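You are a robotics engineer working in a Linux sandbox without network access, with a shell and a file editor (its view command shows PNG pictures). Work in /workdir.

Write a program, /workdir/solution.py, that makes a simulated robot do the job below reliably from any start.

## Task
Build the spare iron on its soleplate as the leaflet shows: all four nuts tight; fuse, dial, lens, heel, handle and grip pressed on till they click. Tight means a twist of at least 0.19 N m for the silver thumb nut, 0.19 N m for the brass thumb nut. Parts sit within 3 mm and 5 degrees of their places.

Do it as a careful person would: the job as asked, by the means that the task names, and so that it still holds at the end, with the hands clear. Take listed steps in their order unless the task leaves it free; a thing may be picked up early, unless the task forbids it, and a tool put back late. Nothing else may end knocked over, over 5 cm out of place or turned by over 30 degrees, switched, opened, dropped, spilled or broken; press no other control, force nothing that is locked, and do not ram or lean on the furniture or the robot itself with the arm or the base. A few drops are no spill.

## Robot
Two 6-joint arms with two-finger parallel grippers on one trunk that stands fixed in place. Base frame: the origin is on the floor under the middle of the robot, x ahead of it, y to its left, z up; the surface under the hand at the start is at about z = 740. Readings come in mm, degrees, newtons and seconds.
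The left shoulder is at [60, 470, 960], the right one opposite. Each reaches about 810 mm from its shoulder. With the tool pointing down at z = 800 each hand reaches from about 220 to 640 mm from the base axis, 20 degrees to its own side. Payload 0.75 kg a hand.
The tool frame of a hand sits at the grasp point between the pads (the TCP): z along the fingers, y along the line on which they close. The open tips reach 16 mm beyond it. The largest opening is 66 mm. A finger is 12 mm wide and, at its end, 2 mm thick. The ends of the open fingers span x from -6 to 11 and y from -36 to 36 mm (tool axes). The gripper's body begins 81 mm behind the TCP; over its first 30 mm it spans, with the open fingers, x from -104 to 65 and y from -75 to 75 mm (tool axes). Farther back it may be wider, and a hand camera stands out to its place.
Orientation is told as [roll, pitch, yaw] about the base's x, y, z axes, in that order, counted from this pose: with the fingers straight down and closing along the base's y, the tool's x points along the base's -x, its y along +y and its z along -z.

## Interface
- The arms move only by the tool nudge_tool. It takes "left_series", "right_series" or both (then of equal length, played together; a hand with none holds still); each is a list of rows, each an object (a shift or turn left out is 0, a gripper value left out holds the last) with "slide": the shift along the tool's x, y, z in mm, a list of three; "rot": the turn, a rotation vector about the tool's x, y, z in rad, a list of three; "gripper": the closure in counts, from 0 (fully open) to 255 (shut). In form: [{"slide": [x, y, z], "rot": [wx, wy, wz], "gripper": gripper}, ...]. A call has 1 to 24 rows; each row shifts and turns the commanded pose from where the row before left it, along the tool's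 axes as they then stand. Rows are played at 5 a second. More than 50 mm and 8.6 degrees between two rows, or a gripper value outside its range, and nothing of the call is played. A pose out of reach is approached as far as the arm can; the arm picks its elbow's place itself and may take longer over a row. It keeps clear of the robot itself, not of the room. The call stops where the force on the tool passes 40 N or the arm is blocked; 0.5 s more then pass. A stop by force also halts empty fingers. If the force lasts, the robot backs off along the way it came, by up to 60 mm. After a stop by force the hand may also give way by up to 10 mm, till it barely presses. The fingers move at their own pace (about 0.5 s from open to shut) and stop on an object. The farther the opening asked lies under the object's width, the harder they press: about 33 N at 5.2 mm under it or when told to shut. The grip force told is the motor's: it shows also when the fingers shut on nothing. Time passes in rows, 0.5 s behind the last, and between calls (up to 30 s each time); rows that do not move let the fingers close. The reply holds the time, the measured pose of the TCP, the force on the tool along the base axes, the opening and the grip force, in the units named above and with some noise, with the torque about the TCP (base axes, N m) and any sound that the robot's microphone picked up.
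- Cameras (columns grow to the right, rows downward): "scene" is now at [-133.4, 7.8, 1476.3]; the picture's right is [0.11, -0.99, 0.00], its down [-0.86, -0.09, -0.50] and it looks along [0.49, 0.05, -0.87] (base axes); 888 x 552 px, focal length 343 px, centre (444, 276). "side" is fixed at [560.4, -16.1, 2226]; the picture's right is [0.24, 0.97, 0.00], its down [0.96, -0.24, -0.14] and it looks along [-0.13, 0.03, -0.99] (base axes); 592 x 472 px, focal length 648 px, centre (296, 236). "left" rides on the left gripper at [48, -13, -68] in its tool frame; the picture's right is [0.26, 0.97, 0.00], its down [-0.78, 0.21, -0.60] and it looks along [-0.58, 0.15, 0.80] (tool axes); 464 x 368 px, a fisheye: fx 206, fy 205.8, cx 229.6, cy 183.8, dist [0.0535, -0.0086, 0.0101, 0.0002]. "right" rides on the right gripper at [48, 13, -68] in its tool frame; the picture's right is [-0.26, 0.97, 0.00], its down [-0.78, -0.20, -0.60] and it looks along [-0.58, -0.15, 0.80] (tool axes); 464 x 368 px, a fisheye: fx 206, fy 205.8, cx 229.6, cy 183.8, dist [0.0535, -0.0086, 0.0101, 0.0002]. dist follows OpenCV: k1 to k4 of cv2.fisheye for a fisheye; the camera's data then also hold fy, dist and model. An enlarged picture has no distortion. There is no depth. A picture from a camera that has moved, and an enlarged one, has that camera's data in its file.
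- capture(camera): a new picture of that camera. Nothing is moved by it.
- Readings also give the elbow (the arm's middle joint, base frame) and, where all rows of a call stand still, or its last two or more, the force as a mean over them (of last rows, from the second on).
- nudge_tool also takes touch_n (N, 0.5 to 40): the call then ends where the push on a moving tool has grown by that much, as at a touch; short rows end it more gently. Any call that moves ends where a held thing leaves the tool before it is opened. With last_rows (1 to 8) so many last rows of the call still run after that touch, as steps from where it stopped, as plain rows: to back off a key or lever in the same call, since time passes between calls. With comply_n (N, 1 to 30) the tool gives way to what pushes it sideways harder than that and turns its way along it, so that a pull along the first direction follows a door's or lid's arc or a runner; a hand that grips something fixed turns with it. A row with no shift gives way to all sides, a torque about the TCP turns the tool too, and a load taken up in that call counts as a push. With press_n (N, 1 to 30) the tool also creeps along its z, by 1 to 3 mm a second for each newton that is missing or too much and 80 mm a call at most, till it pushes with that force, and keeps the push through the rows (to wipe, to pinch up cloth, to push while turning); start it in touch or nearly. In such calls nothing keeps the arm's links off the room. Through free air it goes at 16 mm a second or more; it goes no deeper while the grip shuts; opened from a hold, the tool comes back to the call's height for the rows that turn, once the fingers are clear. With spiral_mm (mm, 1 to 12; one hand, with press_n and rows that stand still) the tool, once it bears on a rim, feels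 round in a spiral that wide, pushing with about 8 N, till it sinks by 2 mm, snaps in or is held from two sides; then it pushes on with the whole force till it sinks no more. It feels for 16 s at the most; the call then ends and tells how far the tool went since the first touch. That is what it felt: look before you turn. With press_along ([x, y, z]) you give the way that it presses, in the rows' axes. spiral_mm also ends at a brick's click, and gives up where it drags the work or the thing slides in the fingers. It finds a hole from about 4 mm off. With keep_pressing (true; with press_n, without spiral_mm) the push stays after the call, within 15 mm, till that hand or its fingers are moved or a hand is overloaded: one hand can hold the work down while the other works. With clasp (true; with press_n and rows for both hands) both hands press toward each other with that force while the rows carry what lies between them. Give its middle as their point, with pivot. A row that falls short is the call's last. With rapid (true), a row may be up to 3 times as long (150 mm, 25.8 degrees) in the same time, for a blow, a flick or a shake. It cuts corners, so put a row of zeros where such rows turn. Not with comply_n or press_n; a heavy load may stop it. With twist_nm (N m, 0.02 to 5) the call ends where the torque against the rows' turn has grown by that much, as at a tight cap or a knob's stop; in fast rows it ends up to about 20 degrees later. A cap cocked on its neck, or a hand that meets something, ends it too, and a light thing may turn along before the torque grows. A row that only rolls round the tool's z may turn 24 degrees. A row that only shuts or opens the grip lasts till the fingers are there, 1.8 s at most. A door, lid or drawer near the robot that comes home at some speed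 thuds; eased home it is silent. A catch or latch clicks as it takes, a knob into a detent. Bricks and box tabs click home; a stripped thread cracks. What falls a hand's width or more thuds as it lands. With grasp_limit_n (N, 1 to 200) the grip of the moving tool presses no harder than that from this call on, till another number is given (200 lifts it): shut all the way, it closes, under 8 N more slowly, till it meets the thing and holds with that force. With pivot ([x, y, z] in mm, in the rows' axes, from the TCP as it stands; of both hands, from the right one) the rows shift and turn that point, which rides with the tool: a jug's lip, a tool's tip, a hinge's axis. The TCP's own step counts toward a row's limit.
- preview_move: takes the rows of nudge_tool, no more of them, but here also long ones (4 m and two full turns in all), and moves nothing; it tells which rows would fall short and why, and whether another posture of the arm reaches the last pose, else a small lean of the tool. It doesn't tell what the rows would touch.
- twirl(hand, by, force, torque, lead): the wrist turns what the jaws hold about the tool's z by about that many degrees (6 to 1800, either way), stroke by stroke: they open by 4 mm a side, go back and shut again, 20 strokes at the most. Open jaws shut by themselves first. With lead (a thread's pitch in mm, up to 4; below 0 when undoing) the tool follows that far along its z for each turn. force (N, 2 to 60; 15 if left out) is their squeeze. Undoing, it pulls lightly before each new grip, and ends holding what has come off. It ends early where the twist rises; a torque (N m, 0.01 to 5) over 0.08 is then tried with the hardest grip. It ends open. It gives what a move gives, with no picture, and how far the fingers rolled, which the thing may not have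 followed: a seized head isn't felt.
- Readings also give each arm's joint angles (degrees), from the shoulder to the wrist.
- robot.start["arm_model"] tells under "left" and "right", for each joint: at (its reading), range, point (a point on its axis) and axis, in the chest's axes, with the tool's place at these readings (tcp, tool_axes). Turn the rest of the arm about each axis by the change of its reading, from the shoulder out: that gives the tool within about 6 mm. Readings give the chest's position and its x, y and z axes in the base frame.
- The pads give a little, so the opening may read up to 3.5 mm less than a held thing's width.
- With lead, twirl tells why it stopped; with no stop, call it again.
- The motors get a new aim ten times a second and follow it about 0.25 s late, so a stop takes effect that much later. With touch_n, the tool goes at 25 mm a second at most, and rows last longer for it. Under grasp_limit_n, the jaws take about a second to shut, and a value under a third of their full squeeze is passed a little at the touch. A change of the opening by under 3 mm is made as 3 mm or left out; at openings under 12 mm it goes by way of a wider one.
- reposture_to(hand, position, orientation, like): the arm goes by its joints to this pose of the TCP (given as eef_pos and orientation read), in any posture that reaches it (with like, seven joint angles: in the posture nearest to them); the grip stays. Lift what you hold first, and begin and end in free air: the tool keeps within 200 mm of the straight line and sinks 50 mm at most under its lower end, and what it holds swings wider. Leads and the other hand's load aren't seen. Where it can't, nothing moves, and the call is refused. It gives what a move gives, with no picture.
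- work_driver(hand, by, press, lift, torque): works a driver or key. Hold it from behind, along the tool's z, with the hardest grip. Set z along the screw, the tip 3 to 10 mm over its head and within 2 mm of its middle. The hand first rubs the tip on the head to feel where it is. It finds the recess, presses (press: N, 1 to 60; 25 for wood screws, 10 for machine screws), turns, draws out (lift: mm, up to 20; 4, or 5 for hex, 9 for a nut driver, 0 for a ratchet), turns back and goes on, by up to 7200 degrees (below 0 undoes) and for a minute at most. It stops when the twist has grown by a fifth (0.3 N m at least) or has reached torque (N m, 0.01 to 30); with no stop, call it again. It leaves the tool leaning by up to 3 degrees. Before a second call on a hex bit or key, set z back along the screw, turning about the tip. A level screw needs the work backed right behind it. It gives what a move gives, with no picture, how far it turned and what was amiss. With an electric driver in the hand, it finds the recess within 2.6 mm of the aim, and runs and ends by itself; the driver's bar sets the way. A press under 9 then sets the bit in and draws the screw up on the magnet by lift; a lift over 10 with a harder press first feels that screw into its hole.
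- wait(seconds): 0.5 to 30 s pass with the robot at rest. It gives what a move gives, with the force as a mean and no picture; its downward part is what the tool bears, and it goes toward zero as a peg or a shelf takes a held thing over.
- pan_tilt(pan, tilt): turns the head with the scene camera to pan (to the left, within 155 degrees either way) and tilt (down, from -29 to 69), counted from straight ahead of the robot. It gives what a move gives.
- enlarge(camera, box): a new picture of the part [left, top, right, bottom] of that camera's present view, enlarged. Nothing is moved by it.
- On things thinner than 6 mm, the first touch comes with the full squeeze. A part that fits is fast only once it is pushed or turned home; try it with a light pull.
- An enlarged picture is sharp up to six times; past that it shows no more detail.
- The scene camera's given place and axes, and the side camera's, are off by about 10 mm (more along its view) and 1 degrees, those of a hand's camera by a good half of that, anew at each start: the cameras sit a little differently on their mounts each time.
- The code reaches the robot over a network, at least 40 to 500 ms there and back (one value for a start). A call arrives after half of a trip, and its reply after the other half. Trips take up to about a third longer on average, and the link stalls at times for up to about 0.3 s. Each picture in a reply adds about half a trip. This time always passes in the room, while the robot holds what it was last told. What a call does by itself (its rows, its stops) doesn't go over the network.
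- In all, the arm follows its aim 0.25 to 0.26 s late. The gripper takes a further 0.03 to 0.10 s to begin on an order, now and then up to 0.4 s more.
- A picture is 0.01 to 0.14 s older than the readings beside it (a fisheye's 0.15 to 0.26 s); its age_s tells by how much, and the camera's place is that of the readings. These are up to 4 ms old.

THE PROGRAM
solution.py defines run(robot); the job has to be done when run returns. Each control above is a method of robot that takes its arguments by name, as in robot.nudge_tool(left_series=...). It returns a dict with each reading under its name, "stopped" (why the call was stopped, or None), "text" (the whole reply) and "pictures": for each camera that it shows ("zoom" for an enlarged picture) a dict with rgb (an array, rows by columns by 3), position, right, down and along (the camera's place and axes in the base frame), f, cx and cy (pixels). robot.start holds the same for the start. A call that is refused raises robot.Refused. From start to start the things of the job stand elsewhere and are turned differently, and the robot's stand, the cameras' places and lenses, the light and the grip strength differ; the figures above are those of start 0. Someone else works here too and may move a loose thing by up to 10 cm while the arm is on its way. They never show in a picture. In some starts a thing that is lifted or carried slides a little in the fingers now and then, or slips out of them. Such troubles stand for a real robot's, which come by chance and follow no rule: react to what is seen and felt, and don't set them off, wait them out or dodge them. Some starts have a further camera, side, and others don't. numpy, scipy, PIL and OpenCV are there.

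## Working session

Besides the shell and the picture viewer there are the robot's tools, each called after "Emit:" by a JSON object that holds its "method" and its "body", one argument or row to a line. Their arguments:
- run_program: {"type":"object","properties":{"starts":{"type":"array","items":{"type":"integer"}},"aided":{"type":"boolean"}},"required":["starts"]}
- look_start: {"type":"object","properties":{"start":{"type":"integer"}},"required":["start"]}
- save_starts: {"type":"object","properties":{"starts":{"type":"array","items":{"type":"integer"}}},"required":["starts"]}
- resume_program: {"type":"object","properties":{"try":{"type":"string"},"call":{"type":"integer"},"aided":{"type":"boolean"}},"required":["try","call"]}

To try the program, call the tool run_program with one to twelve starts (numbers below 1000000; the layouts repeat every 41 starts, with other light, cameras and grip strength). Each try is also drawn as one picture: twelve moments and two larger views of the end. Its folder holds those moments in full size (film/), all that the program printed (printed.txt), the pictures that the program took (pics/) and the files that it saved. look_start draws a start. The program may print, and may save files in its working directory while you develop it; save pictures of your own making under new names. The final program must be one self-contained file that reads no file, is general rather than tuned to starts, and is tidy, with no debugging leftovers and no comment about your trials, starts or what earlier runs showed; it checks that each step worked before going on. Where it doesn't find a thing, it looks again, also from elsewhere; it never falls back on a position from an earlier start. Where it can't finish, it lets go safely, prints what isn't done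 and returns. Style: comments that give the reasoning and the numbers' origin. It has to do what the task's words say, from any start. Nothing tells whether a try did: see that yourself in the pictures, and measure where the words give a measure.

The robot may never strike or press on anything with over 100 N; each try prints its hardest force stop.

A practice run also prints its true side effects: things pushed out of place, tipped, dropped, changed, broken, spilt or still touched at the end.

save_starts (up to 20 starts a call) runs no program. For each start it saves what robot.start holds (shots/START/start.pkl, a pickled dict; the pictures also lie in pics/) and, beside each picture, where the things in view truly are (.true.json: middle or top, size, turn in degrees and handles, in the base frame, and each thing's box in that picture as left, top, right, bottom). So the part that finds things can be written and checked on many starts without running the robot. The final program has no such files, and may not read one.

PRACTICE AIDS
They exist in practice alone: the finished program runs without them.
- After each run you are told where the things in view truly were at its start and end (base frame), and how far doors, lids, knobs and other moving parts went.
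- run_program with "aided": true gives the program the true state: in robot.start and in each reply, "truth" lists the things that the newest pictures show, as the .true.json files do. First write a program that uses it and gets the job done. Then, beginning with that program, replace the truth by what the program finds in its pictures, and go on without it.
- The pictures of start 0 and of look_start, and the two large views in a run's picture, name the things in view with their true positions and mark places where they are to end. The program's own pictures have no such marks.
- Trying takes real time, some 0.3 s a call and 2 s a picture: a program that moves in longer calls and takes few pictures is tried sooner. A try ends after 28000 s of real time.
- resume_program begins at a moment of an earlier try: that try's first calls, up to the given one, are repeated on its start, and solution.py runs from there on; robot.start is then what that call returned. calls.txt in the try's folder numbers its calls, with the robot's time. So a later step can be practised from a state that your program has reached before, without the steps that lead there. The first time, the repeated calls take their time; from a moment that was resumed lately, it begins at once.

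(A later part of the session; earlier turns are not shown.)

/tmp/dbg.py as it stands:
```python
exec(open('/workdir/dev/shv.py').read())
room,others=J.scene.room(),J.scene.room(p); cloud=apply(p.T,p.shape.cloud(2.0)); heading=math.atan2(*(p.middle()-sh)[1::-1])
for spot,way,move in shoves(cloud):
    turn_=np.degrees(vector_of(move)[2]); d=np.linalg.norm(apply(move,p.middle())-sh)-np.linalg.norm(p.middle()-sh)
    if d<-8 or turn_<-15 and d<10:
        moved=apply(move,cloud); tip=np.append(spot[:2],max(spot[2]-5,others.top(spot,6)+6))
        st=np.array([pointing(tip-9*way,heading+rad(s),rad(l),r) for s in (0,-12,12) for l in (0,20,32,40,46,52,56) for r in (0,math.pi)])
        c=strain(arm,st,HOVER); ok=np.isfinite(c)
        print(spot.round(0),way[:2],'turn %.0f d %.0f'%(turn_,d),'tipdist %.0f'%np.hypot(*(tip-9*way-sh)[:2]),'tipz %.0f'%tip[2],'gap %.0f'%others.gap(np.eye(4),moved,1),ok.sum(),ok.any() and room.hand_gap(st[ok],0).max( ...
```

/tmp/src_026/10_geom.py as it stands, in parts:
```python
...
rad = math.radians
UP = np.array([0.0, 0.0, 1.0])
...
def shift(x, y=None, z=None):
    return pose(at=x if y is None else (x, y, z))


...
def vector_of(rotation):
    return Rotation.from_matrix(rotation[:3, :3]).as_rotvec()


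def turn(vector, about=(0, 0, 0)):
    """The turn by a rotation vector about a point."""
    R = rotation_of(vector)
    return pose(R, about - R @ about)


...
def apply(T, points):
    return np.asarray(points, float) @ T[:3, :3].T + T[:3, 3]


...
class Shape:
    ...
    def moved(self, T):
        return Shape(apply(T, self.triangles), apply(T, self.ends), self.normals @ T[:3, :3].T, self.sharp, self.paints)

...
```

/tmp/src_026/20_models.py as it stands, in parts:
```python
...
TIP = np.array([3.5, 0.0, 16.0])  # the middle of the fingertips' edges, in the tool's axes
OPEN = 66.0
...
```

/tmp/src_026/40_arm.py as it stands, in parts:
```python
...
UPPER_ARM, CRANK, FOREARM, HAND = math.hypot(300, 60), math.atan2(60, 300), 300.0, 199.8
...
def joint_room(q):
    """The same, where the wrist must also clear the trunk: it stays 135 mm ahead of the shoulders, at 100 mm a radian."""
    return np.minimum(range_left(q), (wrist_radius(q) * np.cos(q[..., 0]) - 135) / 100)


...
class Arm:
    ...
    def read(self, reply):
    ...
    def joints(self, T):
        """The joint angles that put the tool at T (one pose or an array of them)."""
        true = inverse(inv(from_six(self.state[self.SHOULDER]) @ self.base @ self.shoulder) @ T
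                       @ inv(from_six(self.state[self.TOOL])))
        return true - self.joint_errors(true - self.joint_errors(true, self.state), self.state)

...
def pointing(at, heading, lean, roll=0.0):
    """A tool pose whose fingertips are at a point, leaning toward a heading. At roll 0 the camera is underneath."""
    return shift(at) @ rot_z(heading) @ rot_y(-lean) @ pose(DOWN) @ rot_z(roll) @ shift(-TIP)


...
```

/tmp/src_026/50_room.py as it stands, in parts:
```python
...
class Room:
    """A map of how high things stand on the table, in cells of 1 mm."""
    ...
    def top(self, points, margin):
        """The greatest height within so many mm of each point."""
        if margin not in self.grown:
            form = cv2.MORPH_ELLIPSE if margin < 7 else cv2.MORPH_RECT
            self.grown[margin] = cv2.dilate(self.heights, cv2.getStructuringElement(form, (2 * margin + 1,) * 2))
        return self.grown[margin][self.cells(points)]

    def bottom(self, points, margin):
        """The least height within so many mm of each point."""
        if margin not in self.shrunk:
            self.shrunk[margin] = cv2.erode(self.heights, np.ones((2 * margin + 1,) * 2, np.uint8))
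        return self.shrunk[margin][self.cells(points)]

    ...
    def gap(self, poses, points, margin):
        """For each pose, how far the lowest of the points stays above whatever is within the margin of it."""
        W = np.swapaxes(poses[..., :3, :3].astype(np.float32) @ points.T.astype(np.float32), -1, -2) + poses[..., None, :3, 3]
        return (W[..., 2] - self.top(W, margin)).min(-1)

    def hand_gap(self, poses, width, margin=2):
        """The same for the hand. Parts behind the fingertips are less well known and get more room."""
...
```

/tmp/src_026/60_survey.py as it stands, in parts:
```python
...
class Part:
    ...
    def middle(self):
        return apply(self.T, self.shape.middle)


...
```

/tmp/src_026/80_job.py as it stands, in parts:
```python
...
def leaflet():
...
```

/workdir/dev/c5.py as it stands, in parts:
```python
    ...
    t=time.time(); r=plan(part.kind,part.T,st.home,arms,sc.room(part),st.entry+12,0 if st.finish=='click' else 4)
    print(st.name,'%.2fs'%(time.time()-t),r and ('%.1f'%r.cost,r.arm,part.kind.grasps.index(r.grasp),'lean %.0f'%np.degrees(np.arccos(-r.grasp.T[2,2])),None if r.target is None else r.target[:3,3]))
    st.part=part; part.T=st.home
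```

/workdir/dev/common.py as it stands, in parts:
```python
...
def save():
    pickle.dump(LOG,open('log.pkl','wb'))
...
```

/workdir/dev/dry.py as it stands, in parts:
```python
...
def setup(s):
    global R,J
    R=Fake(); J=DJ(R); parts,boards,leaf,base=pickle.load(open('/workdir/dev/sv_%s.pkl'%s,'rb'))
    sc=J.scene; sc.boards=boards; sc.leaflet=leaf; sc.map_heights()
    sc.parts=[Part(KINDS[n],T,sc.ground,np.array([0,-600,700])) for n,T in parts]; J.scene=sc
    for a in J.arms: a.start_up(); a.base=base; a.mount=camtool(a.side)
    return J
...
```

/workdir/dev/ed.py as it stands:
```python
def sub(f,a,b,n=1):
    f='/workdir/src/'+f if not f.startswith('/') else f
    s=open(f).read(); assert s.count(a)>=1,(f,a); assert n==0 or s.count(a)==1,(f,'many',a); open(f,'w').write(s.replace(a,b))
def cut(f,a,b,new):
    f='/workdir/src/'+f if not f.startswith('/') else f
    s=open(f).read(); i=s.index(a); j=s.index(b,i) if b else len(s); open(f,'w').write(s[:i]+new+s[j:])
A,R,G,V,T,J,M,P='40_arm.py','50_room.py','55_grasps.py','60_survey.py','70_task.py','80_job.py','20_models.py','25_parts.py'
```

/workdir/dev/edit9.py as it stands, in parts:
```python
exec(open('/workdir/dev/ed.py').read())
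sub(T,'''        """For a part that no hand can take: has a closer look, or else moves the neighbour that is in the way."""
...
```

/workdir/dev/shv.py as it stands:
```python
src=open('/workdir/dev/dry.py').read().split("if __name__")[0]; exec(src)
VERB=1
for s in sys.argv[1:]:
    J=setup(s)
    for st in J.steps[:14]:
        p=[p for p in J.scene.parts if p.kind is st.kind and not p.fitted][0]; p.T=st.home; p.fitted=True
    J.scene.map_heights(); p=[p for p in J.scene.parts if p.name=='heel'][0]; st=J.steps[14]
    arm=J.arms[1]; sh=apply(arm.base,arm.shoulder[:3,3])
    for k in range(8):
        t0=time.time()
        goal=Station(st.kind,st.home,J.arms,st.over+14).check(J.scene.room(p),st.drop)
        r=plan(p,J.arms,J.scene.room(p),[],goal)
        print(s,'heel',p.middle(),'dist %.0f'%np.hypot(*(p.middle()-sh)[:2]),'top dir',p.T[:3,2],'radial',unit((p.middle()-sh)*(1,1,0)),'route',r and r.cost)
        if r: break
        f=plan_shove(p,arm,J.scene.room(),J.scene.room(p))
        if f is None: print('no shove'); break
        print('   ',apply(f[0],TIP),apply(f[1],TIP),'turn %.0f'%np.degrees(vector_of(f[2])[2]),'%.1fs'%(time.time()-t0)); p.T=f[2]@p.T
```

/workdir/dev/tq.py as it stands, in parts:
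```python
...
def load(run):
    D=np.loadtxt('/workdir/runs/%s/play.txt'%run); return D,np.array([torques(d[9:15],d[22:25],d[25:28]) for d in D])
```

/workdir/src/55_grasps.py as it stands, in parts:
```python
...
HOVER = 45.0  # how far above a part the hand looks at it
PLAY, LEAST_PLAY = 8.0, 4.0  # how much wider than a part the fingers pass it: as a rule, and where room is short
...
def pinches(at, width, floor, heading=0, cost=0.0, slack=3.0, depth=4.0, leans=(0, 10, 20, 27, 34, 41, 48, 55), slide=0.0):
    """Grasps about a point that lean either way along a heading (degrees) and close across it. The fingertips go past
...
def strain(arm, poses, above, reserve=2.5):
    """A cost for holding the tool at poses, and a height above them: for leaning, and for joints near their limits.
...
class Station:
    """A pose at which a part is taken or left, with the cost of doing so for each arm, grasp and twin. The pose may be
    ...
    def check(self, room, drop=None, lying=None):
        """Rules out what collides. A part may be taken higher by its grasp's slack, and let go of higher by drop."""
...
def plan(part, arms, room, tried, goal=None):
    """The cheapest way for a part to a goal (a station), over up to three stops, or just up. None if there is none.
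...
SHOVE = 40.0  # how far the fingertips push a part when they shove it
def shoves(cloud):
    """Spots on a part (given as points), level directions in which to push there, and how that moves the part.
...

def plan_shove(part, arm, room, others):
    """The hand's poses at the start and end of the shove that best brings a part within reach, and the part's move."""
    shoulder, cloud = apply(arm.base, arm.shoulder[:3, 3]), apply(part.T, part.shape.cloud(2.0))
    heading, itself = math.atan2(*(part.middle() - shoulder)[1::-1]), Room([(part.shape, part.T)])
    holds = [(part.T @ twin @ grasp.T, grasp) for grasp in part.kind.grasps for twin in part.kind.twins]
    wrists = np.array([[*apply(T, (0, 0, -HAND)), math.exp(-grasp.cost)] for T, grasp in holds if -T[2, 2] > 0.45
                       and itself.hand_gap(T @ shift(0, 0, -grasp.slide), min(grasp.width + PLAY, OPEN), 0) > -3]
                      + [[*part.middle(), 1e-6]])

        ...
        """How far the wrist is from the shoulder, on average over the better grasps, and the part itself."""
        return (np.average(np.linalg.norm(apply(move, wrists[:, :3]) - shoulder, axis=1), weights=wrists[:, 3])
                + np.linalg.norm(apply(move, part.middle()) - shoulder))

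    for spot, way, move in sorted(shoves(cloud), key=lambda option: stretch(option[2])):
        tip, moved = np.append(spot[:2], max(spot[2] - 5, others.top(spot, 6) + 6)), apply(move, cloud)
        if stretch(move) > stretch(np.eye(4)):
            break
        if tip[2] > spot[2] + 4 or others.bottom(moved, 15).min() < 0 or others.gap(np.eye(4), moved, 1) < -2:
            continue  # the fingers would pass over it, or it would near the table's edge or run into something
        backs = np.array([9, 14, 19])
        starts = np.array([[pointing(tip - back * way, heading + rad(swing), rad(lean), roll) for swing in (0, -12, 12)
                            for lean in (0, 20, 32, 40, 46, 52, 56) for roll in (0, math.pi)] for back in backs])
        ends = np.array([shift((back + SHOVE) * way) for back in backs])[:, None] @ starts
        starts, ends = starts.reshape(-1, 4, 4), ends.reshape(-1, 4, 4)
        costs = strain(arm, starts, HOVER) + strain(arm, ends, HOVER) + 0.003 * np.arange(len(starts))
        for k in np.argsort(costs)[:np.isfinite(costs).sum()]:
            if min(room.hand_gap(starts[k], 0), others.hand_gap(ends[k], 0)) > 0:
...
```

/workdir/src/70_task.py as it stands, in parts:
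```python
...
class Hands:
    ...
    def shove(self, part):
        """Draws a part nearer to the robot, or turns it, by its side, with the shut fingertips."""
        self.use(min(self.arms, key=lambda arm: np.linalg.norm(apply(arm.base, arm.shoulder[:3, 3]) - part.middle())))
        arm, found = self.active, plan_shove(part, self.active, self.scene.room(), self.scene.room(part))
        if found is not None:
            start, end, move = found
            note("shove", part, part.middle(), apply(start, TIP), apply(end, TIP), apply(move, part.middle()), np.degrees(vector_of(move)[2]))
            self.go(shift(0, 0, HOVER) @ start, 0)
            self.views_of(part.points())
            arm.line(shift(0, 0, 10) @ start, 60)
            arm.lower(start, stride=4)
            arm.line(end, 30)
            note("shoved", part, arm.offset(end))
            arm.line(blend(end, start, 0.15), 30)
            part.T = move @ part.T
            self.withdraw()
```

```bash
cd /workdir; python3 - <<'E'
exec(open('dev/ed.py').read())
sub(G,'''others.gap(np.eye(4), moved, 1) < -2:
            continue  # the fingers would pass over it, or it would near the table's edge or run into something''','''(moved[:, 2] - others.bottom(moved, 8)).min() < -2:
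            continue  # the fingers would pass over it, or it would near the table's edge, or more than brush something''')
E
export OMP_NUM_THREADS=1 OPENBLAS_NUM_THREADS=1; python3 dev/shv.py 7 11
```

```text
7 heel [296.62 251.03  16.57] dist 739 top dir [-0.4   0.75  0.53] radial [-0.43  0.9  -0.  ] route None
    [254.13 217.27  11.18] [309.58 197.1   11.18] turn 33 1.6s
7 heel [309.35 246.31  16.57] dist 729 top dir [-0.74  0.41  0.53] radial [-0.42  0.91 -0.  ] route None
    [300.52 199.37  12.45] [348.78 207.88  12.45] turn 34 1.2s
7 heel [323.6  247.99  16.57] dist 725 top dir [-0.85 -0.07  0.53] radial [-0.4   0.92 -0.  ] route None
    [344.31 194.67   7.68] [389.51 232.59   7.68] turn 33 1.0s
7 heel [335.81 250.01  16.57] dist 722 top dir [-0.67 -0.52  0.53] radial [-0.39  0.92 -0.  ] route 10.845350189822593
11 heel [297.12 274.61  16.75] dist 747 top dir [0.13 0.85 0.51] radial [-0.08  1.   -0.  ] route None
    [340.29 251.66  12.47] [302.75 220.16  12.47] turn -33 1.1s
11 heel [286.33 265.54  16.75] dist 739 top dir [0.57 0.64 0.51] radial [-0.1  1.  -0. ] route None
    [306.39 213.19   7.93] [258.13 204.68   7.93] turn -32 1.2s
11 heel [277.18 258.78  16.75] dist 733 top dir [0.83 0.23 0.51] radial [-0.11  0.99 -0.  ] route None
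no shove
```

```bash
cd /workdir; sed -i "s/'gap %.0f'%others.gap(np.eye(4),moved,1)/'gap %.0f ymax %.0f'%((moved[:,2]-others.bottom(moved,8)).min(),moved[:,1].max())/; s/if d<-8 or turn_<-15 and d<10:/if turn_<-3 and np.hypot(*(spot-9*way-sh)[:2])<748:/" /tmp/dbg.py; export OMP_NUM_THREADS=1 OPENBLAS_NUM_THREADS=1; python3 /tmp/dbg.py 11 | tail -n +7 | awk '$NF!="False"' | awk 'NR%2' | tail -32;  python3 - <<'E'
exec(open('/workdir/dev/shv.py').read().split('VERB=1')[0])
J=setup('11')
for p in J.scene.parts:
    if np.linalg.norm(p.middle()[:2]-(280,260))<150: print(p.name,p.middle())
print(J.scene.leaflet[:3,3])
E
```

```text
[267. 215.  20.] [-0.17  0.98] turn -6 d 37 tipdist 682 tipz 15 gap -68 ymax 337 23 12.0
[251. 203.  14.] [-0.17  0.98] turn -16 d 28 tipdist 672 tipz 9 gap -68 ymax 336 20 7.0
[272. 219.  22.] [-0.34  0.94] turn -8 d 36 tipdist 685 tipz 17 gap -68 ymax 337 23 14.0
[264. 212.  16.] [-0.34  0.94] turn -16 d 32 tipdist 680 tipz 11 gap -68 ymax 338 23 9.0
[256. 205.  10.] [-0.34  0.94] turn -20 d 27 tipdist 674 tipz 6 gap -68 ymax 336 21 3.0
[251. 203.  14.] [-0.34  0.94] turn -21 d 24 tipdist 672 tipz 9 gap -68 ymax 334 20 7.0
[277. 223.  25.] [-0.5   0.87] turn -9 d 35 tipdist 689 tipz 20 gap -68 ymax 335 23 18.0
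[270. 217.  21.] [-0.5   0.87] turn -17 d 31 tipdist 684 tipz 16 gap -68 ymax 338 23 13.0
[262. 210.  14.] [-0.5   0.87] turn -23 d 25 tipdist 678 tipz 9 gap -68 ymax 336 22 7.0
[254. 204.   9.] [-0.5   0.87] turn -24 d 21 tipdist 673 tipz 6 gap -68 ymax 333 20 3.0
[248. 202.  11.] [-0.5   0.87] turn -26 d 17 tipdist 673 tipz 6 gap -68 ymax 330 20 4.0
[280. 226.  27.] [-0.64  0.77] turn -12 d 32 tipdist 692 tipz 22 gap -68 ymax 334 23 20.0
[273. 220.  22.] [-0.64  0.77] turn -21 d 28 tipdist 687 tipz 17 gap -68 ymax 336 23 15.0
[265. 213.  17.] [-0.64  0.77] turn -26 d 22 tipdist 681 tipz 12 gap -68 ymax 334 23 9.0
[257. 207.  11.] [-0.64  0.77] turn -28 d 17 tipdist 676 tipz 6 gap -68 ymax 331 21 4.0
[248. 203.   7.] [-0.64  0.77] turn -28 d 12 tipdist 674 tipz 6 gap -68 ymax 326 20 3.0
[284. 229.  30.] [-0.77  0.64] turn -12 d 29 tipdist 696 tipz 25 gap -68 ymax 330 23 23.0
[277. 223.  25.] [-0.77  0.64] turn -22 d 25 tipdist 691 tipz 20 gap -68 ymax 334 23 18.0
[269. 216.  19.] [-0.77  0.64] turn -29 d 18 tipdist 685 tipz 14 gap -68 ymax 332 23 12.0
[262. 210.  14.] [-0.77  0.64] turn -30 d 14 tipdist 680 tipz 9 gap -68 ymax 329 23 7.0
[294. 236.  38.] [-0.87  0.5 ] turn -4 d 24 tipdist 704 tipz 33 gap -163 ymax 318 21 31.0
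[284. 229.  30.] [-0.87  0.5 ] turn -19 d 23 tipdist 697 tipz 25 gap -68 ymax 329 23 23.0
[277. 223.  25.] [-0.87  0.5 ] turn -27 d 19 tipdist 692 tipz 20 gap -68 ymax 331 23 18.0
[269. 216.  19.] [-0.87  0.5 ] turn -32 d 12 tipdist 686 tipz 14 gap -68 ymax 327 23 12.0
[260. 210.  15.] [-0.87  0.5 ] turn -32 d 7 tipdist 681 tipz 10 gap -68 ymax 322 23 8.0
[280. 226.  27.] [-0.94  0.34] turn -29 d 14 tipdist 695 tipz 22 gap -68 ymax 327 23 20.0
[272. 219.  22.] [-0.94  0.34] turn -33 d 8 tipdist 690 tipz 17 gap -68 ymax 324 23 14.0
[315. 257.  52.] [-0.98 -0.17] turn -6 d 2 tipdist 729 tipz 47 gap -126 ymax 295 17 44.0
[312. 264.  52.] [-0.94 -0.34] turn -7 d -4 tipdist 738 tipz 47 gap -120 ymax 290 14 5.0
[310. 272.  52.] [-0.87 -0.5 ] turn -7 d -10 tipdist 747 tipz 47 gap -107 ymax 284 10 -3.0
[313. 261.  52.] [-0.87 -0.5 ] turn -16 d -5 tipdist 735 tipz 47 gap -79 ymax 296 14 7.0
[312. 264.  52.] [-0.77 -0.64] turn -19 d -9 tipdist 740 tipz 47 gap -33 ymax 294 13 -1.0
heel [297.12 274.61  16.75]
[ -1.56 185.84  -0.04]
```

```bash
cd /workdir; python3 - <<'E'
exec(open('dev/ed.py').read())
cut(G,'def plan_shove(',None,'''def shoving(arm, spot, way, room, others):
    """The hand's poses at the start and the end of a shove, or None. room holds the part, and others does not."""
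    tip, backs = np.append(spot[:2], max(spot[2] - 5, others.top(spot, 6) + 6)), np.array([9, 14, 19])
    heading = math.atan2(*(spot - apply(arm.base, arm.shoulder[:3, 3]))[1::-1])
    starts = shift(tip) @ np.array([[pointing(-back * way, heading + rad(swing), rad(lean), roll) for swing in (0, -12, 12)
                                     for lean in (0, 20, 32, 40, 46, 52, 56) for roll in (0, math.pi)] for back in backs])
    ends = (np.array([shift((back + SHOVE) * way) for back in backs])[:, None] @ starts).reshape(-1, 4, 4)
    starts = starts.reshape(-1, 4, 4)
    costs = strain(arm, starts, HOVER) + strain(arm, ends, HOVER) + 0.003 * np.arange(len(starts))
    for k in np.argsort(costs)[:np.isfinite(costs).sum()] if tip[2] < spot[2] + 4 else ():
        if min(room.hand_gap(starts[k], 0), others.hand_gap(ends[k], 0)) > 0:
            return starts[k], ends[k]
    return None


def plan_shove(part, arm, others):
    """The first of up to four shoves that best bring a part within reach: the hand's poses at its start and end, and
    the part's move. One series is tried that turns the part to the left, and one that turns it to the right."""
    shoulder, cloud = apply(arm.base, arm.shoulder[:3, 3]), apply(part.T, part.shape.cloud(2.0))
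    options, itself = list(shoves(cloud)), Room([(part.shape, part.T)])
    holds = [(part.T @ twin @ grasp.T, grasp) for grasp in part.kind.grasps for twin in part.kind.twins]
    wrists = np.array([[*apply(T, (0, 0, -HAND)), math.exp(-grasp.cost)] for T, grasp in holds if -T[2, 2] > 0.45
                       and itself.hand_gap(T @ shift(0, 0, -grasp.slide), min(grasp.width + PLAY, OPEN), 0) > -3]
                      + [[*part.middle(), 1e-6]])

    def stretch(move):
        """How far the shoulder is from the wrist, on average over the better grasps, and from the part itself."""
        return (np.average(np.linalg.norm(apply(move, wrists[:, :3]) - shoulder, axis=1), weights=wrists[:, 3])
                + np.linalg.norm(apply(move, part.middle()) - shoulder))

    def series(sense, done=np.eye(4), left=4):
        room = Room([(part.shape, done @ part.T)], others)
        for spot, way, move in sorted(options, key=lambda option: stretch(done @ option[2])) if left else ():
            moved = apply(done @ move, cloud[::5])
            # It may brush against things, but must not run into them or near the table's edge.
            if (stretch(done @ move) < stretch(done) and sense * vector_of(move)[2] > -0.15
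                    and others.bottom(moved, 15).min() >= 0 and (moved[:, 2] - others.bottom(moved, 4)).min() > -2):
                poses = shoving(arm, apply(done, spot), done[:3, :3] @ way, room, others)
                if poses:
                    return series(sense, done @ move, left - 1)[0], (*poses, move)
        return stretch(done), None

    return min(series(1), series(-1), key=lambda outcome: outcome[0])[1]
''')
sub(T,"plan_shove(part, self.active, self.scene.room(), self.scene.room(part))","plan_shove(part, self.active, self.scene.room(part))")
sub('/workdir/dev/shv.py',"plan_shove(p,arm,J.scene.room(),J.scene.room(p))","plan_shove(p,arm,J.scene.room(p))")
E
export OMP_NUM_THREADS=1 OPENBLAS_NUM_THREADS=1; python3 dev/shv.py 7 11
```

```text
7 heel [296.62 251.03  16.57] dist 739 top dir [-0.4   0.75  0.53] radial [-0.43  0.9  -0.  ] route None
    [254.13 217.27  11.18] [309.58 197.1   11.18] turn 33 4.8s
7 heel [309.35 246.31  16.57] dist 729 top dir [-0.74  0.41  0.53] radial [-0.42  0.91 -0.  ] route None
    [300.52 199.37  12.45] [348.78 207.88  12.45] turn 34 3.7s
7 heel [323.6  247.99  16.57] dist 725 top dir [-0.85 -0.07  0.53] radial [-0.4   0.92 -0.  ] route None
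    [276.6  240.4   47.61] [327.34 221.93  47.61] turn 23 4.0s
7 heel [354.82 247.08  16.57] dist 712 top dir [-0.75 -0.39  0.53] radial [-0.37  0.93 -0.  ] route 11.788998682925913
11 heel [297.12 274.61  16.75] dist 747 top dir [0.13 0.85 0.51] radial [-0.08  1.   -0.  ] route None
    [344.12 254.87  12.47] [302.75 220.16  12.47] turn -33 4.6s
11 heel [286.33 265.54  16.75] dist 739 top dir [0.57 0.64 0.51] radial [-0.1  1.  -0. ] route None
    [306.39 213.19   7.93] [258.13 204.68   7.93] turn -32 2.5s
11 heel [277.18 258.78  16.75] dist 733 top dir [0.83 0.23 0.51] radial [-0.11  0.99 -0.  ] route None
no shove
```

```bash
cd /workdir; cat > /tmp/dbg.py <<'E'
exec(open('/workdir/dev/shv.py').read().replace('range(8)','range(0)'))
room,others=J.scene.room(),J.scene.room(p); cloud=apply(p.T,p.shape.cloud(2.0)); heading=math.atan2(*(p.middle()-sh)[1::-1])
print(sh,cloud.min(0),cloud.max(0))
for spot,way,move in shoves(cloud):
    turn_=np.degrees(vector_of(move)[2]); d=np.linalg.norm(apply(move,p.middle())-sh)-np.linalg.norm(p.middle()-sh)
    if turn_>10 and d<8 and np.hypot(*(spot-9*way-sh)[:2])<752:
        moved=apply(move,cloud)
        print(spot.round(0),way[:2],'turn %.0f d %.0f'%(turn_,d),'tipdist %.0f'%np.hypot(*(spot-9*way-sh)[:2]),'gap %.0f ymax %.0f'%((moved[:,2]-others.bottom(moved,4)).min(),moved[:,1].max()),shoving(arm,spot,way,room,others) is not None)
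E
export OMP_NUM_THREADS=1 OPENBLAS_NUM_THREADS=1; python3 /tmp/dbg.py 11 | head -30
```

```text
[ 359.23 -469.38  220.  ] [244.76 217.01   0.  ] [337.61 311.87  57.87]
[247. 247.  11.] [1. 0.] turn 12 d 8 tipdist 727 gap -20 ymax 321 True
[324. 283.  40.] [-0.94  0.34] turn 32 d 2 tipdist 749 gap 0 ymax 312 False
[324. 282.  39.] [-0.98  0.17] turn 27 d -2 tipdist 750 gap 0 ymax 307 False
[325. 277.  35.] [-0.98  0.17] turn 23 d -0 tipdist 745 gap 0 ymax 308 False
[326. 271.  32.] [-0.98  0.17] turn 17 d 2 tipdist 739 gap 0 ymax 310 False
[328. 266.  29.] [-0.98  0.17] turn 10 d 6 tipdist 734 gap 0 ymax 312 False
[324. 282.  38.] [-1.  0.] turn 23 d -6 tipdist 752 gap 0 ymax 302 False
[325. 277.  35.] [-1.  0.] turn 17 d -4 tipdist 746 gap 0 ymax 303 False
[326. 271.  32.] [-1.  0.] turn 10 d -1 tipdist 741 gap 0 ymax 305 True
[325. 280.  37.] [-0.98 -0.17] turn 14 d -9 tipdist 751 gap 0 ymax 298 False
[248. 250.  12.] [ 0.5  -0.87] turn 32 d -11 tipdist 736 gap 0 ymax 302 False
[251. 254.  15.] [ 0.5  -0.87] turn 33 d -12 tipdist 740 gap 0 ymax 301 False
[254. 259.  18.] [ 0.5  -0.87] turn 33 d -13 tipdist 744 gap 0 ymax 300 False
[258. 264.  21.] [ 0.5  -0.87] turn 33 d -15 tipdist 749 gap 0 ymax 299 False
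[247. 247.  11.] [ 0.64 -0.77] turn 31 d -7 tipdist 733 gap 0 ymax 306 False
[249. 251.  12.] [ 0.64 -0.77] turn 32 d -8 tipdist 736 gap 0 ymax 305 False
[252. 255.  15.] [ 0.64 -0.77] turn 32 d -9 tipdist 740 gap 0 ymax 304 False
[255. 260.  18.] [ 0.64 -0.77] turn 31 d -11 tipdist 744 gap 0 ymax 303 False
[258. 265.  21.] [ 0.64 -0.77] turn 30 d -13 tipdist 749 gap 0 ymax 301 False
[247. 248.  10.] [ 0.77 -0.64] turn 30 d -4 tipdist 733 gap 0 ymax 310 False
[250. 252.  13.] [ 0.77 -0.64] turn 30 d -5 tipdist 737 gap 0 ymax 308 False
[253. 256.  16.] [ 0.77 -0.64] turn 29 d -7 tipdist 740 gap 0 ymax 307 False
[255. 260.  18.] [ 0.77 -0.64] turn 28 d -8 tipdist 744 gap 0 ymax 306 False
[258. 265.  21.] [ 0.77 -0.64] turn 25 d -11 tipdist 748 gap 0 ymax 303 False
[261. 269.  24.] [ 0.77 -0.64] turn 22 d -14 tipdist 751 gap 0 ymax 300 False
[245. 243.  12.] [ 0.87 -0.5 ] turn 27 d 0 tipdist 727 gap 0 ymax 314 False
[245. 245.   8.] [ 0.87 -0.5 ] turn 27 d 0 tipdist 729 gap 0 ymax 314 False
[248. 250.  12.] [ 0.87 -0.5 ] turn 27 d -1 tipdist 733 gap 0 ymax 313 False
[250. 252.  13.] [ 0.87 -0.5 ] turn 26 d -2 tipdist 736 gap 0 ymax 312 False
```

```bash
cd /workdir; cat > /tmp/dbg.py <<'E'
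exec(open('/workdir/dev/shv.py').read().replace('range(8)','range(0)'))
others=J.scene.room(p); cloud=apply(p.T,p.shape.cloud(2.0)); options=list(shoves(cloud)); T0=p.T.copy()
goal=Station(st.kind,st.home,J.arms,st.over+14).check(others,st.drop)
beam=[(np.eye(4),[])]
dist=lambda M: np.hypot(*(apply(M@T0,p.shape.middle)-sh)[:2])
for depth in range(5):
    new=[]
    for done,hist in beam:
        room=Room([(p.shape,done@T0)],others); seen=set()
        for spot,way,move in sorted(options,key=lambda o:dist(done@o[2])):
            key=round(vector_of(move)[2]/0.3)
            if key in seen or dist(done@move)>dist(done)+8: continue
            moved=apply(done@move,cloud[::5])
            if (moved[:,2]-others.bottom(moved,4)).min()>-2 and shoving(arm,apply(done,spot),done[:3,:3]@way,room,others):
                seen.add(key); new.append((done@move,hist+[round(math.degrees(vector_of(move)[2]))]))
    beam=sorted(new,key=lambda b:dist(b[0]))[:4]
    for M,h in beam:
        p.T=M@T0; r=plan(p,J.arms,others,[],goal); print(depth,h,'%.0f'%dist(M),p.middle(),r and r.cost)
E
export OMP_NUM_THREADS=1 OPENBLAS_NUM_THREADS=1; python3 /tmp/dbg.py 11 | head -30
```

```text
0 [-28] 737 [275.2  262.66  16.75] None
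0 [-22] 741 [268.73 265.98  16.75] None
0 [-2] 745 [258.02 268.83  16.75] None
0 [10] 746 [256.79 269.29  16.75] None
1 [-28, -33] 734 [264.15 258.46  16.75] None
```

```bash
cd /workdir; python3 - <<'E'
exec(open('dev/ed.py').read())
sub(G,'''            moved = apply(done @ move, cloud[::5])
            # It may brush against things, but must not run into them or near the table's edge.
            if (stretch(done @ move) < stretch(done) and sense * vector_of(move)[2] > -0.15
                    and others.bottom(moved, 15).min() >= 0 and (moved[:, 2] - others.bottom(moved, 4)).min() > -2):
''','''            moved = apply(done @ move, cloud[::5])
            ground = others.bottom(moved, 15)  # it may brush against things, but must stay away from the table's edge
            if (stretch(done @ move) < stretch(done) and sense * vector_of(move)[2] > -0.15
                    and ground.min() >= 0 and (moved[:, 2] - ground).min() > -2):
''')
E
export OMP_NUM_THREADS=1 OPENBLAS_NUM_THREADS=1; python3 dev/shv.py 7 11
```

```text
7 heel [296.62 251.03  16.57] dist 739 top dir [-0.4   0.75  0.53] radial [-0.43  0.9  -0.  ] route None
    [254.13 217.27  11.18] [309.58 197.1   11.18] turn 33 4.5s
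7 heel [309.35 246.31  16.57] dist 729 top dir [-0.74  0.41  0.53] radial [-0.42  0.91 -0.  ] route None
    [300.52 199.37  12.45] [348.78 207.88  12.45] turn 34 3.2s
7 heel [323.6  247.99  16.57] dist 725 top dir [-0.85 -0.07  0.53] radial [-0.4   0.92 -0.  ] route None
    [344.31 194.67   7.68] [389.51 232.59   7.68] turn 33 3.2s
7 heel [335.81 250.01  16.57] dist 722 top dir [-0.67 -0.52  0.53] radial [-0.39  0.92 -0.  ] route 10.845350189822593
11 heel [297.12 274.61  16.75] dist 747 top dir [0.13 0.85 0.51] radial [-0.08  1.   -0.  ] route None
    [344.12 254.87  12.47] [302.75 220.16  12.47] turn -33 3.9s
11 heel [286.33 265.54  16.75] dist 739 top dir [0.57 0.64 0.51] radial [-0.1  1.  -0. ] route None
    [306.39 213.19   7.93] [258.13 204.68   7.93] turn -32 2.3s
11 heel [277.18 258.78  16.75] dist 733 top dir [0.83 0.23 0.51] radial [-0.11  0.99 -0.  ] route None
    [280.62 215.87  16.79] [234.57 232.63  16.79] turn -33 2.0s
11 heel [260.87 265.22  16.75] dist 741 top dir [ 0.82 -0.26  0.51] radial [-0.13  0.99 -0.  ] route None
no shove
```

```bash
cd /workdir; ls runs/026_start11 runs/026_start11/film | head -40; grep -n "examine heel" runs/026_start11/notes.txt | head -5; python3 - <<'E'
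from PIL import Image
a=Image.open('shots/11/pics/000_scene.png'); print(a.size)
import os; print(os.listdir('shots/11/pics'))
E
```

```text
runs/026_start11:
calls.txt
film
film.png
fits
notes.txt
pics
play.txt
printed.txt
solution.py
spy.txt

runs/026_start11/film:
00_0s.png
01_47s.png
02_87s.png
03_126s.png
04_180s.png
05_259s.png
06_401s.png
07_553s.png
08_722s.png
09_848s.png
10_993s.png
11_1105s.png
228:#540 t630 r examine heel [63] sup 0.71 n373 step [ 1.7 -1.2 -1.5] [-0.2 -1.7 -1.3]
234:#552 t650 r examine heel [64] sup 0.69 n379 step [ 1.2 -1.8 -0.9] [-1.2 -0.2 -0.6]
243:#574 t684 r examine heel [65] sup 0.77 n433 step [ 0.6 -1.1 -1.1] [ 2.3 -0.9 -0.4]
249:#586 t704 r examine heel [66] sup 0.76 n428 step [ 0.3 -0.7 -1. ] [ 5.  -0.1  0.4]
255:#598 t723 r examine heel [67] sup 0.77 n433 step [ 0.7 -1.1 -0.8] [ 2.7 -0.8 -0.1]
(888, 552)
['000_scene.png', '000_left.json', '000_left.png', '000_side.true.json', '000_scene.json', '000_scene.true.json', '000_right.true.json', '000_right.png', '000_left.true.json', '000_side.json', '000_right.json', '000_side.png']
```

```bash
cd /workdir; python3 - <<'E'
from PIL import Image
a=Image.open('shots/11/pics/000_side.png'); b=Image.open('runs/026_start11/fits/063.jpg')
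import glob
fs=sorted(glob.glob('runs/026_start11/pics/*right*.png')); print(len(fs),fs[:3])
c=[f for f in fs if int(f.split('/')[-1][:3])>0]
W=Image.new('RGB',(1300,520)); W.paste(a,(0,0)); W.paste(b,(600,0)); W.save('pics/y1.png')
E
```

```text
58 ['runs/026_start11/pics/000_right.png', 'runs/026_start11/pics/031_right.png', 'runs/026_start11/pics/032_right.png']
```

View /workdir/pics/y1.png

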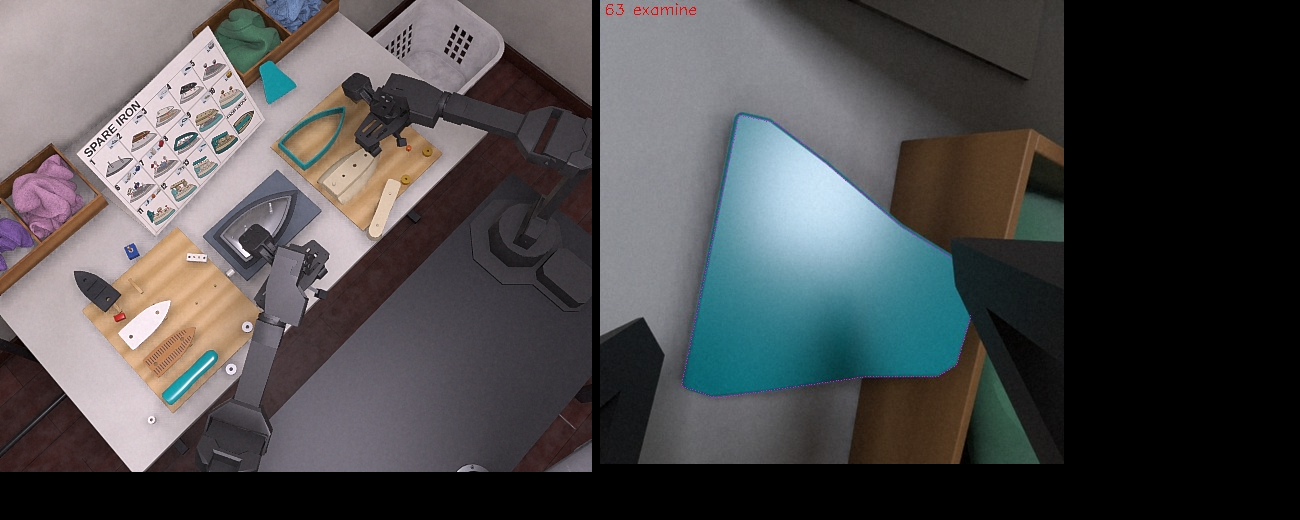

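```bash
cd /workdir; python3 - <<'E'
import pickle
s=pickle.load(open('shots/11/start.pkl','rb'))
m=s['arm_model']['right']
print(m if not isinstance(m,dict) else {k:(v if k!='joints' else '') for k,v in m.items()})
for j in m.get('joints',[]): print(j)
E
```

```text
{'at': [16.1, 1.74, 0.0, 101.38, -0.05, 77.49, 15.95], 'range': [[-175.0, 175.0], [-104.0, 70.0], [0.0, 0.0], [2.0, 178.0], [-175.0, 175.0], [-105.0, 126.0], [-175.0, 175.0]], 'point': [[60.0, -470.0, -48.0], [60.0, -470.0, 0.0], [60.0, -470.0, 0.0], [125.9, -451.0, 298.1], [313.1, -397.0, 252.7], [406.6, -370.0, 230.0], [405.6, -370.4, 125.2]], 'axis': [[0.0, 0.0, 1.0], [-0.2772, 0.9608, 0.0], [0.0, 0.0, 0.0], [-0.2772, 0.9608, 0.0], [0.9357, 0.27, -0.227], [-0.2774, 0.9607, -0.0008], [-0.01, -0.0037, -0.9999]], 'slides': [False, False, False, False, False, False, False], 'tcp': [404.7, -370.7, 30.2], 'tool_axes': [[-1.0, -0.0019, 0.0092], [-0.0019, 1.0, -0.0037], [-0.0092, -0.0037, -1.0]]}
```

```bash
cd /workdir; cat > /tmp/dbg.py <<'E'
exec(open('/workdir/dev/shv.py').read().replace('range(8)','range(0)'))
for z,w,dep in ((32,53,9),(14,57,6),(10,59,4)):
    gs=pinches((-23.3,0,z),w,-20,0,9,depth=dep,leans=range(72,140,4))
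    for skew in (0,13):
        P=np.array([turn(rad(skew)*UP,p.middle())@p.T@g.T for g in gs]); q=arm.joints(P); jr=np.degrees(joint_room(q)); k=jr.argmax()
        print(z,skew,'room %.1f'%jr[k],np.degrees(q[k]),'lean %.0f'%np.degrees(np.arccos(-P[k,2,2])),'tip %.0f'%np.hypot(*(apply(P[k],TIP)-sh)[:2]),apply(P[k],TIP)[2])
E
export OMP_NUM_THREADS=1 OPENBLAS_NUM_THREADS=1; python3 /tmp/dbg.py 11 | head -30
```

```text
32 0 room -2.6 [ 5.26 69.48 25.38 -3.51 72.72 14.72] lean 13 tip 767 37.16704522791929
32 13 room -2.6 [ 4.84 69.48 25.38 -0.41 72.26  0.7 ] lean 13 tip 767 37.16704522791929
14 0 room -0.7 [  9.06  69.7   46.41 -75.22  16.23 -96.66] lean 61 tip 755 33.78218274410648
14 13 room 0.6 [ 4.96 68.45 45.16 -4.74  9.54  4.89] lean 57 tip 755 33.42365776008231
10 0 room 0.5 [  9.23  68.48  49.26 -80.73  16.03 -90.85] lean 61 tip 750 32.70239932922519
10 13 room 0.9 [ 4.96 68.13 43.54 -2.88 15.47  3.04] lean 53 tip 749 32.23501348786928
```

```bash
cd /workdir; for f in runs/02[3-6]_*/notes.txt; do n=$(grep -c "slipped" $f); if [ $n -gt 0 ]; then echo "== $f: $(tail -1 $(dirname $f)/printed.txt | cut -c1-200)"; grep "slipped" $f | cut -c1-120; fi; done; grep -h "TROUBLE" runs/02[4-6]_*/notes.txt | sed 's/^#[0-9]* t[0-9]* . TROUBLE //' | cut -c1-90 | sort | uniq -c | sort -rn | head -40
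```

```text
== runs/023_start1/notes.txt: skirt:88 hood:FAIL190 heel:FAIL304 lens:FAIL198 cpu 164 mem 342
#271 t373 r TROUBLE heel the part slipped out of the fingers
== runs/023_start13/notes.txt: skirt:37 hood:FAIL207 brass:FAIL450 heel:FAIL93 cpu 92 mem 332
#408 t561 l TROUBLE brass nut the part slipped out of the fingers
== runs/024_start12/notes.txt:  cpu 32 mem 332
#173 t248 r STOP  Missing('the heel slipped out of the fingers')
== runs/024_start24/notes.txt: termi:182 skirt:456 hood:FAIL184 cpu 127 mem 337
#537 t747 r TROUBLE hood the part slipped out of the fingers
== runs/024_start3/notes.txt:  cpu 26 mem 344
#146 t174 r STOP  Missing('the part slipped out of the fingers')
== runs/024_start34/notes.txt:  cpu 38 mem 337
#154 t218 r STOP  Missing('the part slipped out of the fingers')
== runs/025_start0/notes.txt: eleme:43 insul:39 press:86 silve:183 silve:FAIL74 cpu 65 mem 337
#210 t246 l TROUBLE silver nut the part slipped out of the fingers
== runs/025_start19/notes.txt: eleme:43 insul:33 press:FAIL453 cpu 174 mem 339
#134 t177 l TROUBLE pressure plate the part slipped out of the fingers
#412 t569 l TROUBLE pressure plate the part slipped out of the fingers
== runs/025_start30/notes.txt: eleme:47 insul:38 press:55 silve:199 silve:203 termi:828 therm:37 space:39 space:35 fuse:109 skirt:135 hood:193 brass:321 brass:178 heel:FAIL178 cpu 208 mem 341
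#1904 t2522 r TROUBLE heel the part slipped out of the fingers
== runs/025_start35/notes.txt: eleme:45 insul:35 press:51 silve:241 silve:272 termi:33 therm:26 space:75 space:42 fuse:42 skirt:80 hood:81 brass:264 brass:FAIL321 cpu 71 mem 332
#1083 t1670 l TROUBLE brass nut the part slipped out of the fingers
== runs/026_start2/notes.txt: eleme:41 insul:34 press:120 silve:227 silve:269 space:49 space:38 skirt:51 hood:42 brass:235 brass:326 cpu 56 mem 332
#338 t502 l TROUBLE silver nut the part slipped out of the fingers
== runs/026_start24/notes.txt: eleme:49 insul:45 press:61 termi:53 therm:84 fuse:124 skirt:65 hood:60 heel:137 lens:135 dial:52 handl:FAIL617 cpu 241 mem 332
#206 t304 l TROUBLE thermostat the part slipped out of the fingers
#686 t960 r TROUBLE handle the part slipped out of the fingers
     24 heel no hand can get at the heel
     14 silver nut no hand can get at the silver nut
     13 heel something is in the way of the fingers at the heel
     13 grip there is no place to set the grip down
     10 pressure plate the pressure plate is nowhere to be seen
     10 pressure plate the arm was stopped on its way (stopped in row 3 (left hand): the force on 
      8 pressure plate the arm was stopped on its way (stopped in row 4 (left hand): the force on 
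      6 spacer the spacer does not go on
      6 skirt the skirt has slid in the fingers
      6 pressure plate something is in the way of the fingers at the pressure plate
      6 pressure plate no hand can get at the pressure plate
      6 brass nut the brass nut is not where it was
      4 pressure plate the fingers did not shut on the pressure plate
      4 handle the handle is not where it was
      3 lens the lens is not on its place
      2 thermostat the thermostat does not go on
      2 terminal block the terminal block has slid in the fingers
      2 terminal block something is in the way of the fingers at the terminal block
      2 silver nut the part slipped out of the fingers
      2 silver nut something is in the way of the fingers at the silver nut
      2 pressure plate the pressure plate does not come up
      2 pressure plate the part slipped out of the fingers
      2 pressure plate the arm was stopped on its way (stopped in row 5 (left hand): the force on 
      2 lens no hand can get at the lens
      2 grip the grip does not go on
      2 brass nut the brass nut is not on its place
      1 thermostat the thermostat has slid in the fingers
      1 thermostat the part slipped out of the fingers
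      1 terminal block the terminal block is not where it was
      1 terminal block the terminal block does not go on
      1 terminal block the fingers did not shut on the terminal block
      1 spacer the spacer is not held so that it can be put on
      1 silver nut the silver nut is not held so that it can be put on
      1 silver nut the hand was stopped while turning (stopped in row 16 (left hand): the force on
      1 pressure plate the pressure plate is not where it was
      1 pressure plate the pressure plate is not on its place
      1 pressure plate the pressure plate has slid in the fingers
      1 pressure plate the pressure plate does not go on
      1 lens the lens is nowhere to be seen
      1 lens the lens is not where it was
```

```bash
cd /workdir; grep -n "" runs/026_start9/notes.txt | awk -F: '$1>1' | grep -v " sight \| push \| hoist" | awk '/STEP lens/{p=1} p' | cut -c1-150 | sed -n '8,60p'; sed -n 95,128p src/30_vision.py | head -5; grep -n "def likeness" -A12 src/30_vision.py
```

```text
264:#559 t728 r hold lens [71] sup 0.55 n147 step [ 0.2 -0.3 -0.2] [ 1.1 -0.7 -0.1]
265:#559 t728 r guide lens [72] sup 0.65 n433 step [-1.6 -0.7 -0.4] [-0.1  0.   0.5]
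266:#568 t738 r entry lens 3.3 6.5 [-0.7  0.5  3.3] 0.0
267:#570 t739 r seat lens 3.4 0.0 [-0.9  0.7  3.4]
276:#584 t752 r examine lens [73] sup 0.06 n153 step [-0.7 -0.5 -0.4] [-0.3  0.2  0. ]
278:#589 t765 r examine lens [74] sup 0.31 n170 step [1.  5.  1.2] [-0.6 -0.1  0.1]
280:#593 t769 r examine lens [75] sup 0.32 n175 step [-5.3 -1.6  6.7] [ 0.1 -0.1  0.2]
282:#597 t775 r examine lens [76] sup 0.11 n168 step [1.9 0.6 1.7] [ 0.  -0.4  0. ]
284:#601 t780 r examine lens [77] sup 0.30 n167 step [1.1 3.9 1.1] [-0.1  0.2  0.2]
285:#601 t780 r TROUBLE lens the lens is not on its place
286:#614 t0 - survey  [] ['lens'] [-0.1 -0. ] [0.4 0.4]
296:#673 t926 r found by hand lens [397.7  84.2  50.8] [-1.  0.  0.]
297:#673 t926 r route lens 5.8 1 42 [ 333.9 -112.2   14.7]
299:#677 t933 r examine lens [78] sup 0.14 n278 step [ 4.6 -3.3  4.8] [-1.3 -1.2 -3.1]
300:#677 t933 r trial lens [79] sup 0.31 n192 step [ 0.  -0.1 -0. ] [-0.5 -0.6  3.3]
302:#681 t941 r examine lens [80] sup 0.00 n0 step [0. 0. 0.] [0. 0. 0.]
303:#681 t941 r trial lens [81] sup 0.00 n0 step [0. 0. 0.] [0. 0. 0.]
304:#681 t941 r route lens 5.8 1 42 [ 333.9 -112.2   14.7]
306:#685 t947 r examine lens [82] sup 0.37 n48 step [12.3  4.6 -5.8] [-0.3 -1.6 12.1]
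307:#685 t947 r trial lens [83] sup 0.45 n152 step [-0.  -0.  -0.1] [0. 0. 0.]
308:#685 t947 r route lens 
309:#685 t947 r shove lens [410.   89.4  45.3] [416.4  93.9  69. ] [-0.7 -0.7  0. ] 0
311:#694 t966 r shoved lens [1.1 1.1 0.1]
312:#696 t969 r TROUBLE lens no hand can get at the lens
313:#709 t0 - survey  [] ['lens'] [-0.   0.1] [0.4 0.4]
336:#813 t0 - survey  [] ['lens'] [0.  0.1] [0.4 0.4]
358:#900 t1234 r TROUBLE lens the lens is nowhere to be seen
359:#913 t0 - survey  [] [] [0.  0.1] [0.3 0.5]
360:#925 t0 - survey  [] ['lens'] [0.  0.1] [0.3 0.5]
381:#1008 t1370 r found by hand lens [432.9  66.6  47.8] [-1.   0.   0.1]
382:#1008 t1370 r route lens 2.7 1 3 False
384:#1012 t1378 r examine lens [84] sup 0.20 n291 step [  5.4  13.3 -15.9] [1.1 0.2 4.2]
385:#1012 t1378 r trial lens [85] sup 0.03 n73 step [-0.7  0.2  0. ] [-0.6 -0.  -0.1]
387:#1016 t1386 r examine lens [86] sup 0.62 n23 step [-1.6 10.7 -7.9] [ 1.2 -0.1  0. ]
388:#1016 t1386 r route lens 7.6 1 44 [ 333.5 -110.    14.7]
390:#1022 t1403 r examine lens [87] sup 0.00 n0 step [0. 0. 0.] [0. 0. 0.]
391:#1022 t1403 r trial lens [88] sup 0.15 n78 step [-0.2  0.1 -0. ] [-0.1 -1.  -0.8]
393:#1026 t1410 r examine lens [89] sup 0.49 n196 step [-6.8 -2.6 -1.7] [-0.3 -3.7  0.6]
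394:#1027 t1416 r route lens 
395:#1027 t1416 r shove lens [424.4  74.6  38. ] [422.9  81.7  69. ] [ 0.1 -1.   0. ] 0
397:#1036 t1435 r shoved lens [-0.3  0.6 -0.4]
398:#1038 t1438 r TROUBLE lens no hand can get at the lens
399:#1051 t0 - survey  [] ['lens'] [0.  0.1] [0.3 0.5]
416:#1120 t1549 l STOP  Late()
            rows = 100  # strip by strip, to spare memory
            edges = np.vstack([thin_edges(self.smooth[max(top - 3, 0):top + rows + 3])[min(top, 3):][:rows]
                               for top in range(0, self.size[1], rows)])
            edges *= 2.5 * blur * (1 if self.novel is None else self.novel[..., None])
            self.maps[blur, stride] = cv2.GaussianBlur(edges, (0, 0), blur)[::stride, ::stride].copy()
23:def likeness(colours, paint):
24-    """From 0 to 1, how well colours suit a paint. Shade deepens a tint by up to 60 %, a sheen pales it by a third."""
25-    tint, own = chroma(colours), paint[..., :2]
26-    depth = np.clip((tint * own).sum(-1) / ((own * own).sum(-1) + 1e-9), 0.67, 1.6)
27-    level = colours.max(-1)
28-    off = ((tint - depth[..., None] * own) ** 2).sum(-1) / (paint[..., 2] + 2 / (level + 5)) ** 2
29-    off = off + (np.maximum(paint[..., 3] - level, 0) / 12) ** 2 + (np.maximum(level - paint[..., 4], 0) / 20) ** 2
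30-    return 1 / (1 + (off / 2) ** 2)
31-
32-
33-class View:
34-    """A picture with its camera. The pose T (camera to world) starts as given and is corrected by what is seen."""
35-
```

```bash
cd /workdir; python3 - <<'E'
import glob,re,collections,numpy as np
d=collections.defaultdict(list)
for f in glob.glob('runs/02[56]_*/notes.txt'):
    L=[l for l in open(f) if ' sight ' not in l and ' neighbour ' not in l]
    for i,l in enumerate(L[:-2]):
        m=re.search(r' examine (.*?) \[\d+\] sup (\S+) n(\d+)',l)
        if m and (' grasp ' in L[i+1] or ' trial ' in L[i+1] and ' grasp ' in L[i+2]):
            ok=any(' hold ' in x for x in L[i+1:i+8]) and not any('TROUBLE' in x for x in L[i+1:i+6])
            d[m[1]].append((float(m[2]),int(m[3]),ok))
for k,v in d.items():
    s=np.array([x[0] for x in v if x[2]]); n=np.array([x[1] for x in v if x[2]])
    print(k.ljust(15),len(s),np.percentile(s,[0,5,15,50,90]).round(2),'n',n.min(),int(np.median(n)),'bad',[x[0] for x in v if not x[2]][:12])
E
```

```text
element         23 [0.52 0.52 0.54 0.64 0.7 ] n 564 588 bad []
insulator       22 [0.84 0.86 0.87 0.89 0.91] n 564 590 bad [0.9]
pressure plate  28 [0.43 0.52 0.62 0.68 0.72] n 513 590 bad [0.71, 0.68, 0.69, 0.65, 0.71, 0.51, 0.46, 0.38, 0.35, 0.37, 0.68, 0.68]
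terminal block  22 [0.6  0.6  0.61 0.7  0.84] n 477 536 bad [0.67, 0.62, 0.74]
thermostat      17 [0.53 0.55 0.57 0.64 0.74] n 445 511 bad []
fuse            18 [0.55 0.55 0.63 0.75 0.8 ] n 271 391 bad [0.86]
skirt           24 [0.59 0.6  0.62 0.72 0.78] n 482 512 bad [0.69, 0.62, 0.7]
hood            21 [0.55 0.59 0.62 0.68 0.74] n 490 535 bad []
heel            11 [0.64 0.64 0.65 0.69 0.73] n 387 452 bad [0.72, 0.7, 0.61, 0.69, 0.68, 0.68, 0.69, 0.68, 0.62, 0.69, 0.73, 0.67]
lens            12 [0.46 0.46 0.58 0.68 0.76] n 143 157 bad []
dial            7 [0.66 0.67 0.68 0.7  0.75] n 428 486 bad []
handle          8 [0.65 0.66 0.69 0.72 0.74] n 276 304 bad []
grip            9 [0.78 0.78 0.8  0.84 0.87] n 480 525 bad []
silver nut      17 [0.5  0.52 0.54 0.62 0.72] n 352 412 bad [0.62, 0.59, 0.68, 0.67]
spacer          21 [0.62 0.64 0.65 0.77 0.91] n 280 343 bad [0.66]
brass nut       22 [0.48 0.5  0.65 0.68 0.73] n 332 402 bad []
```

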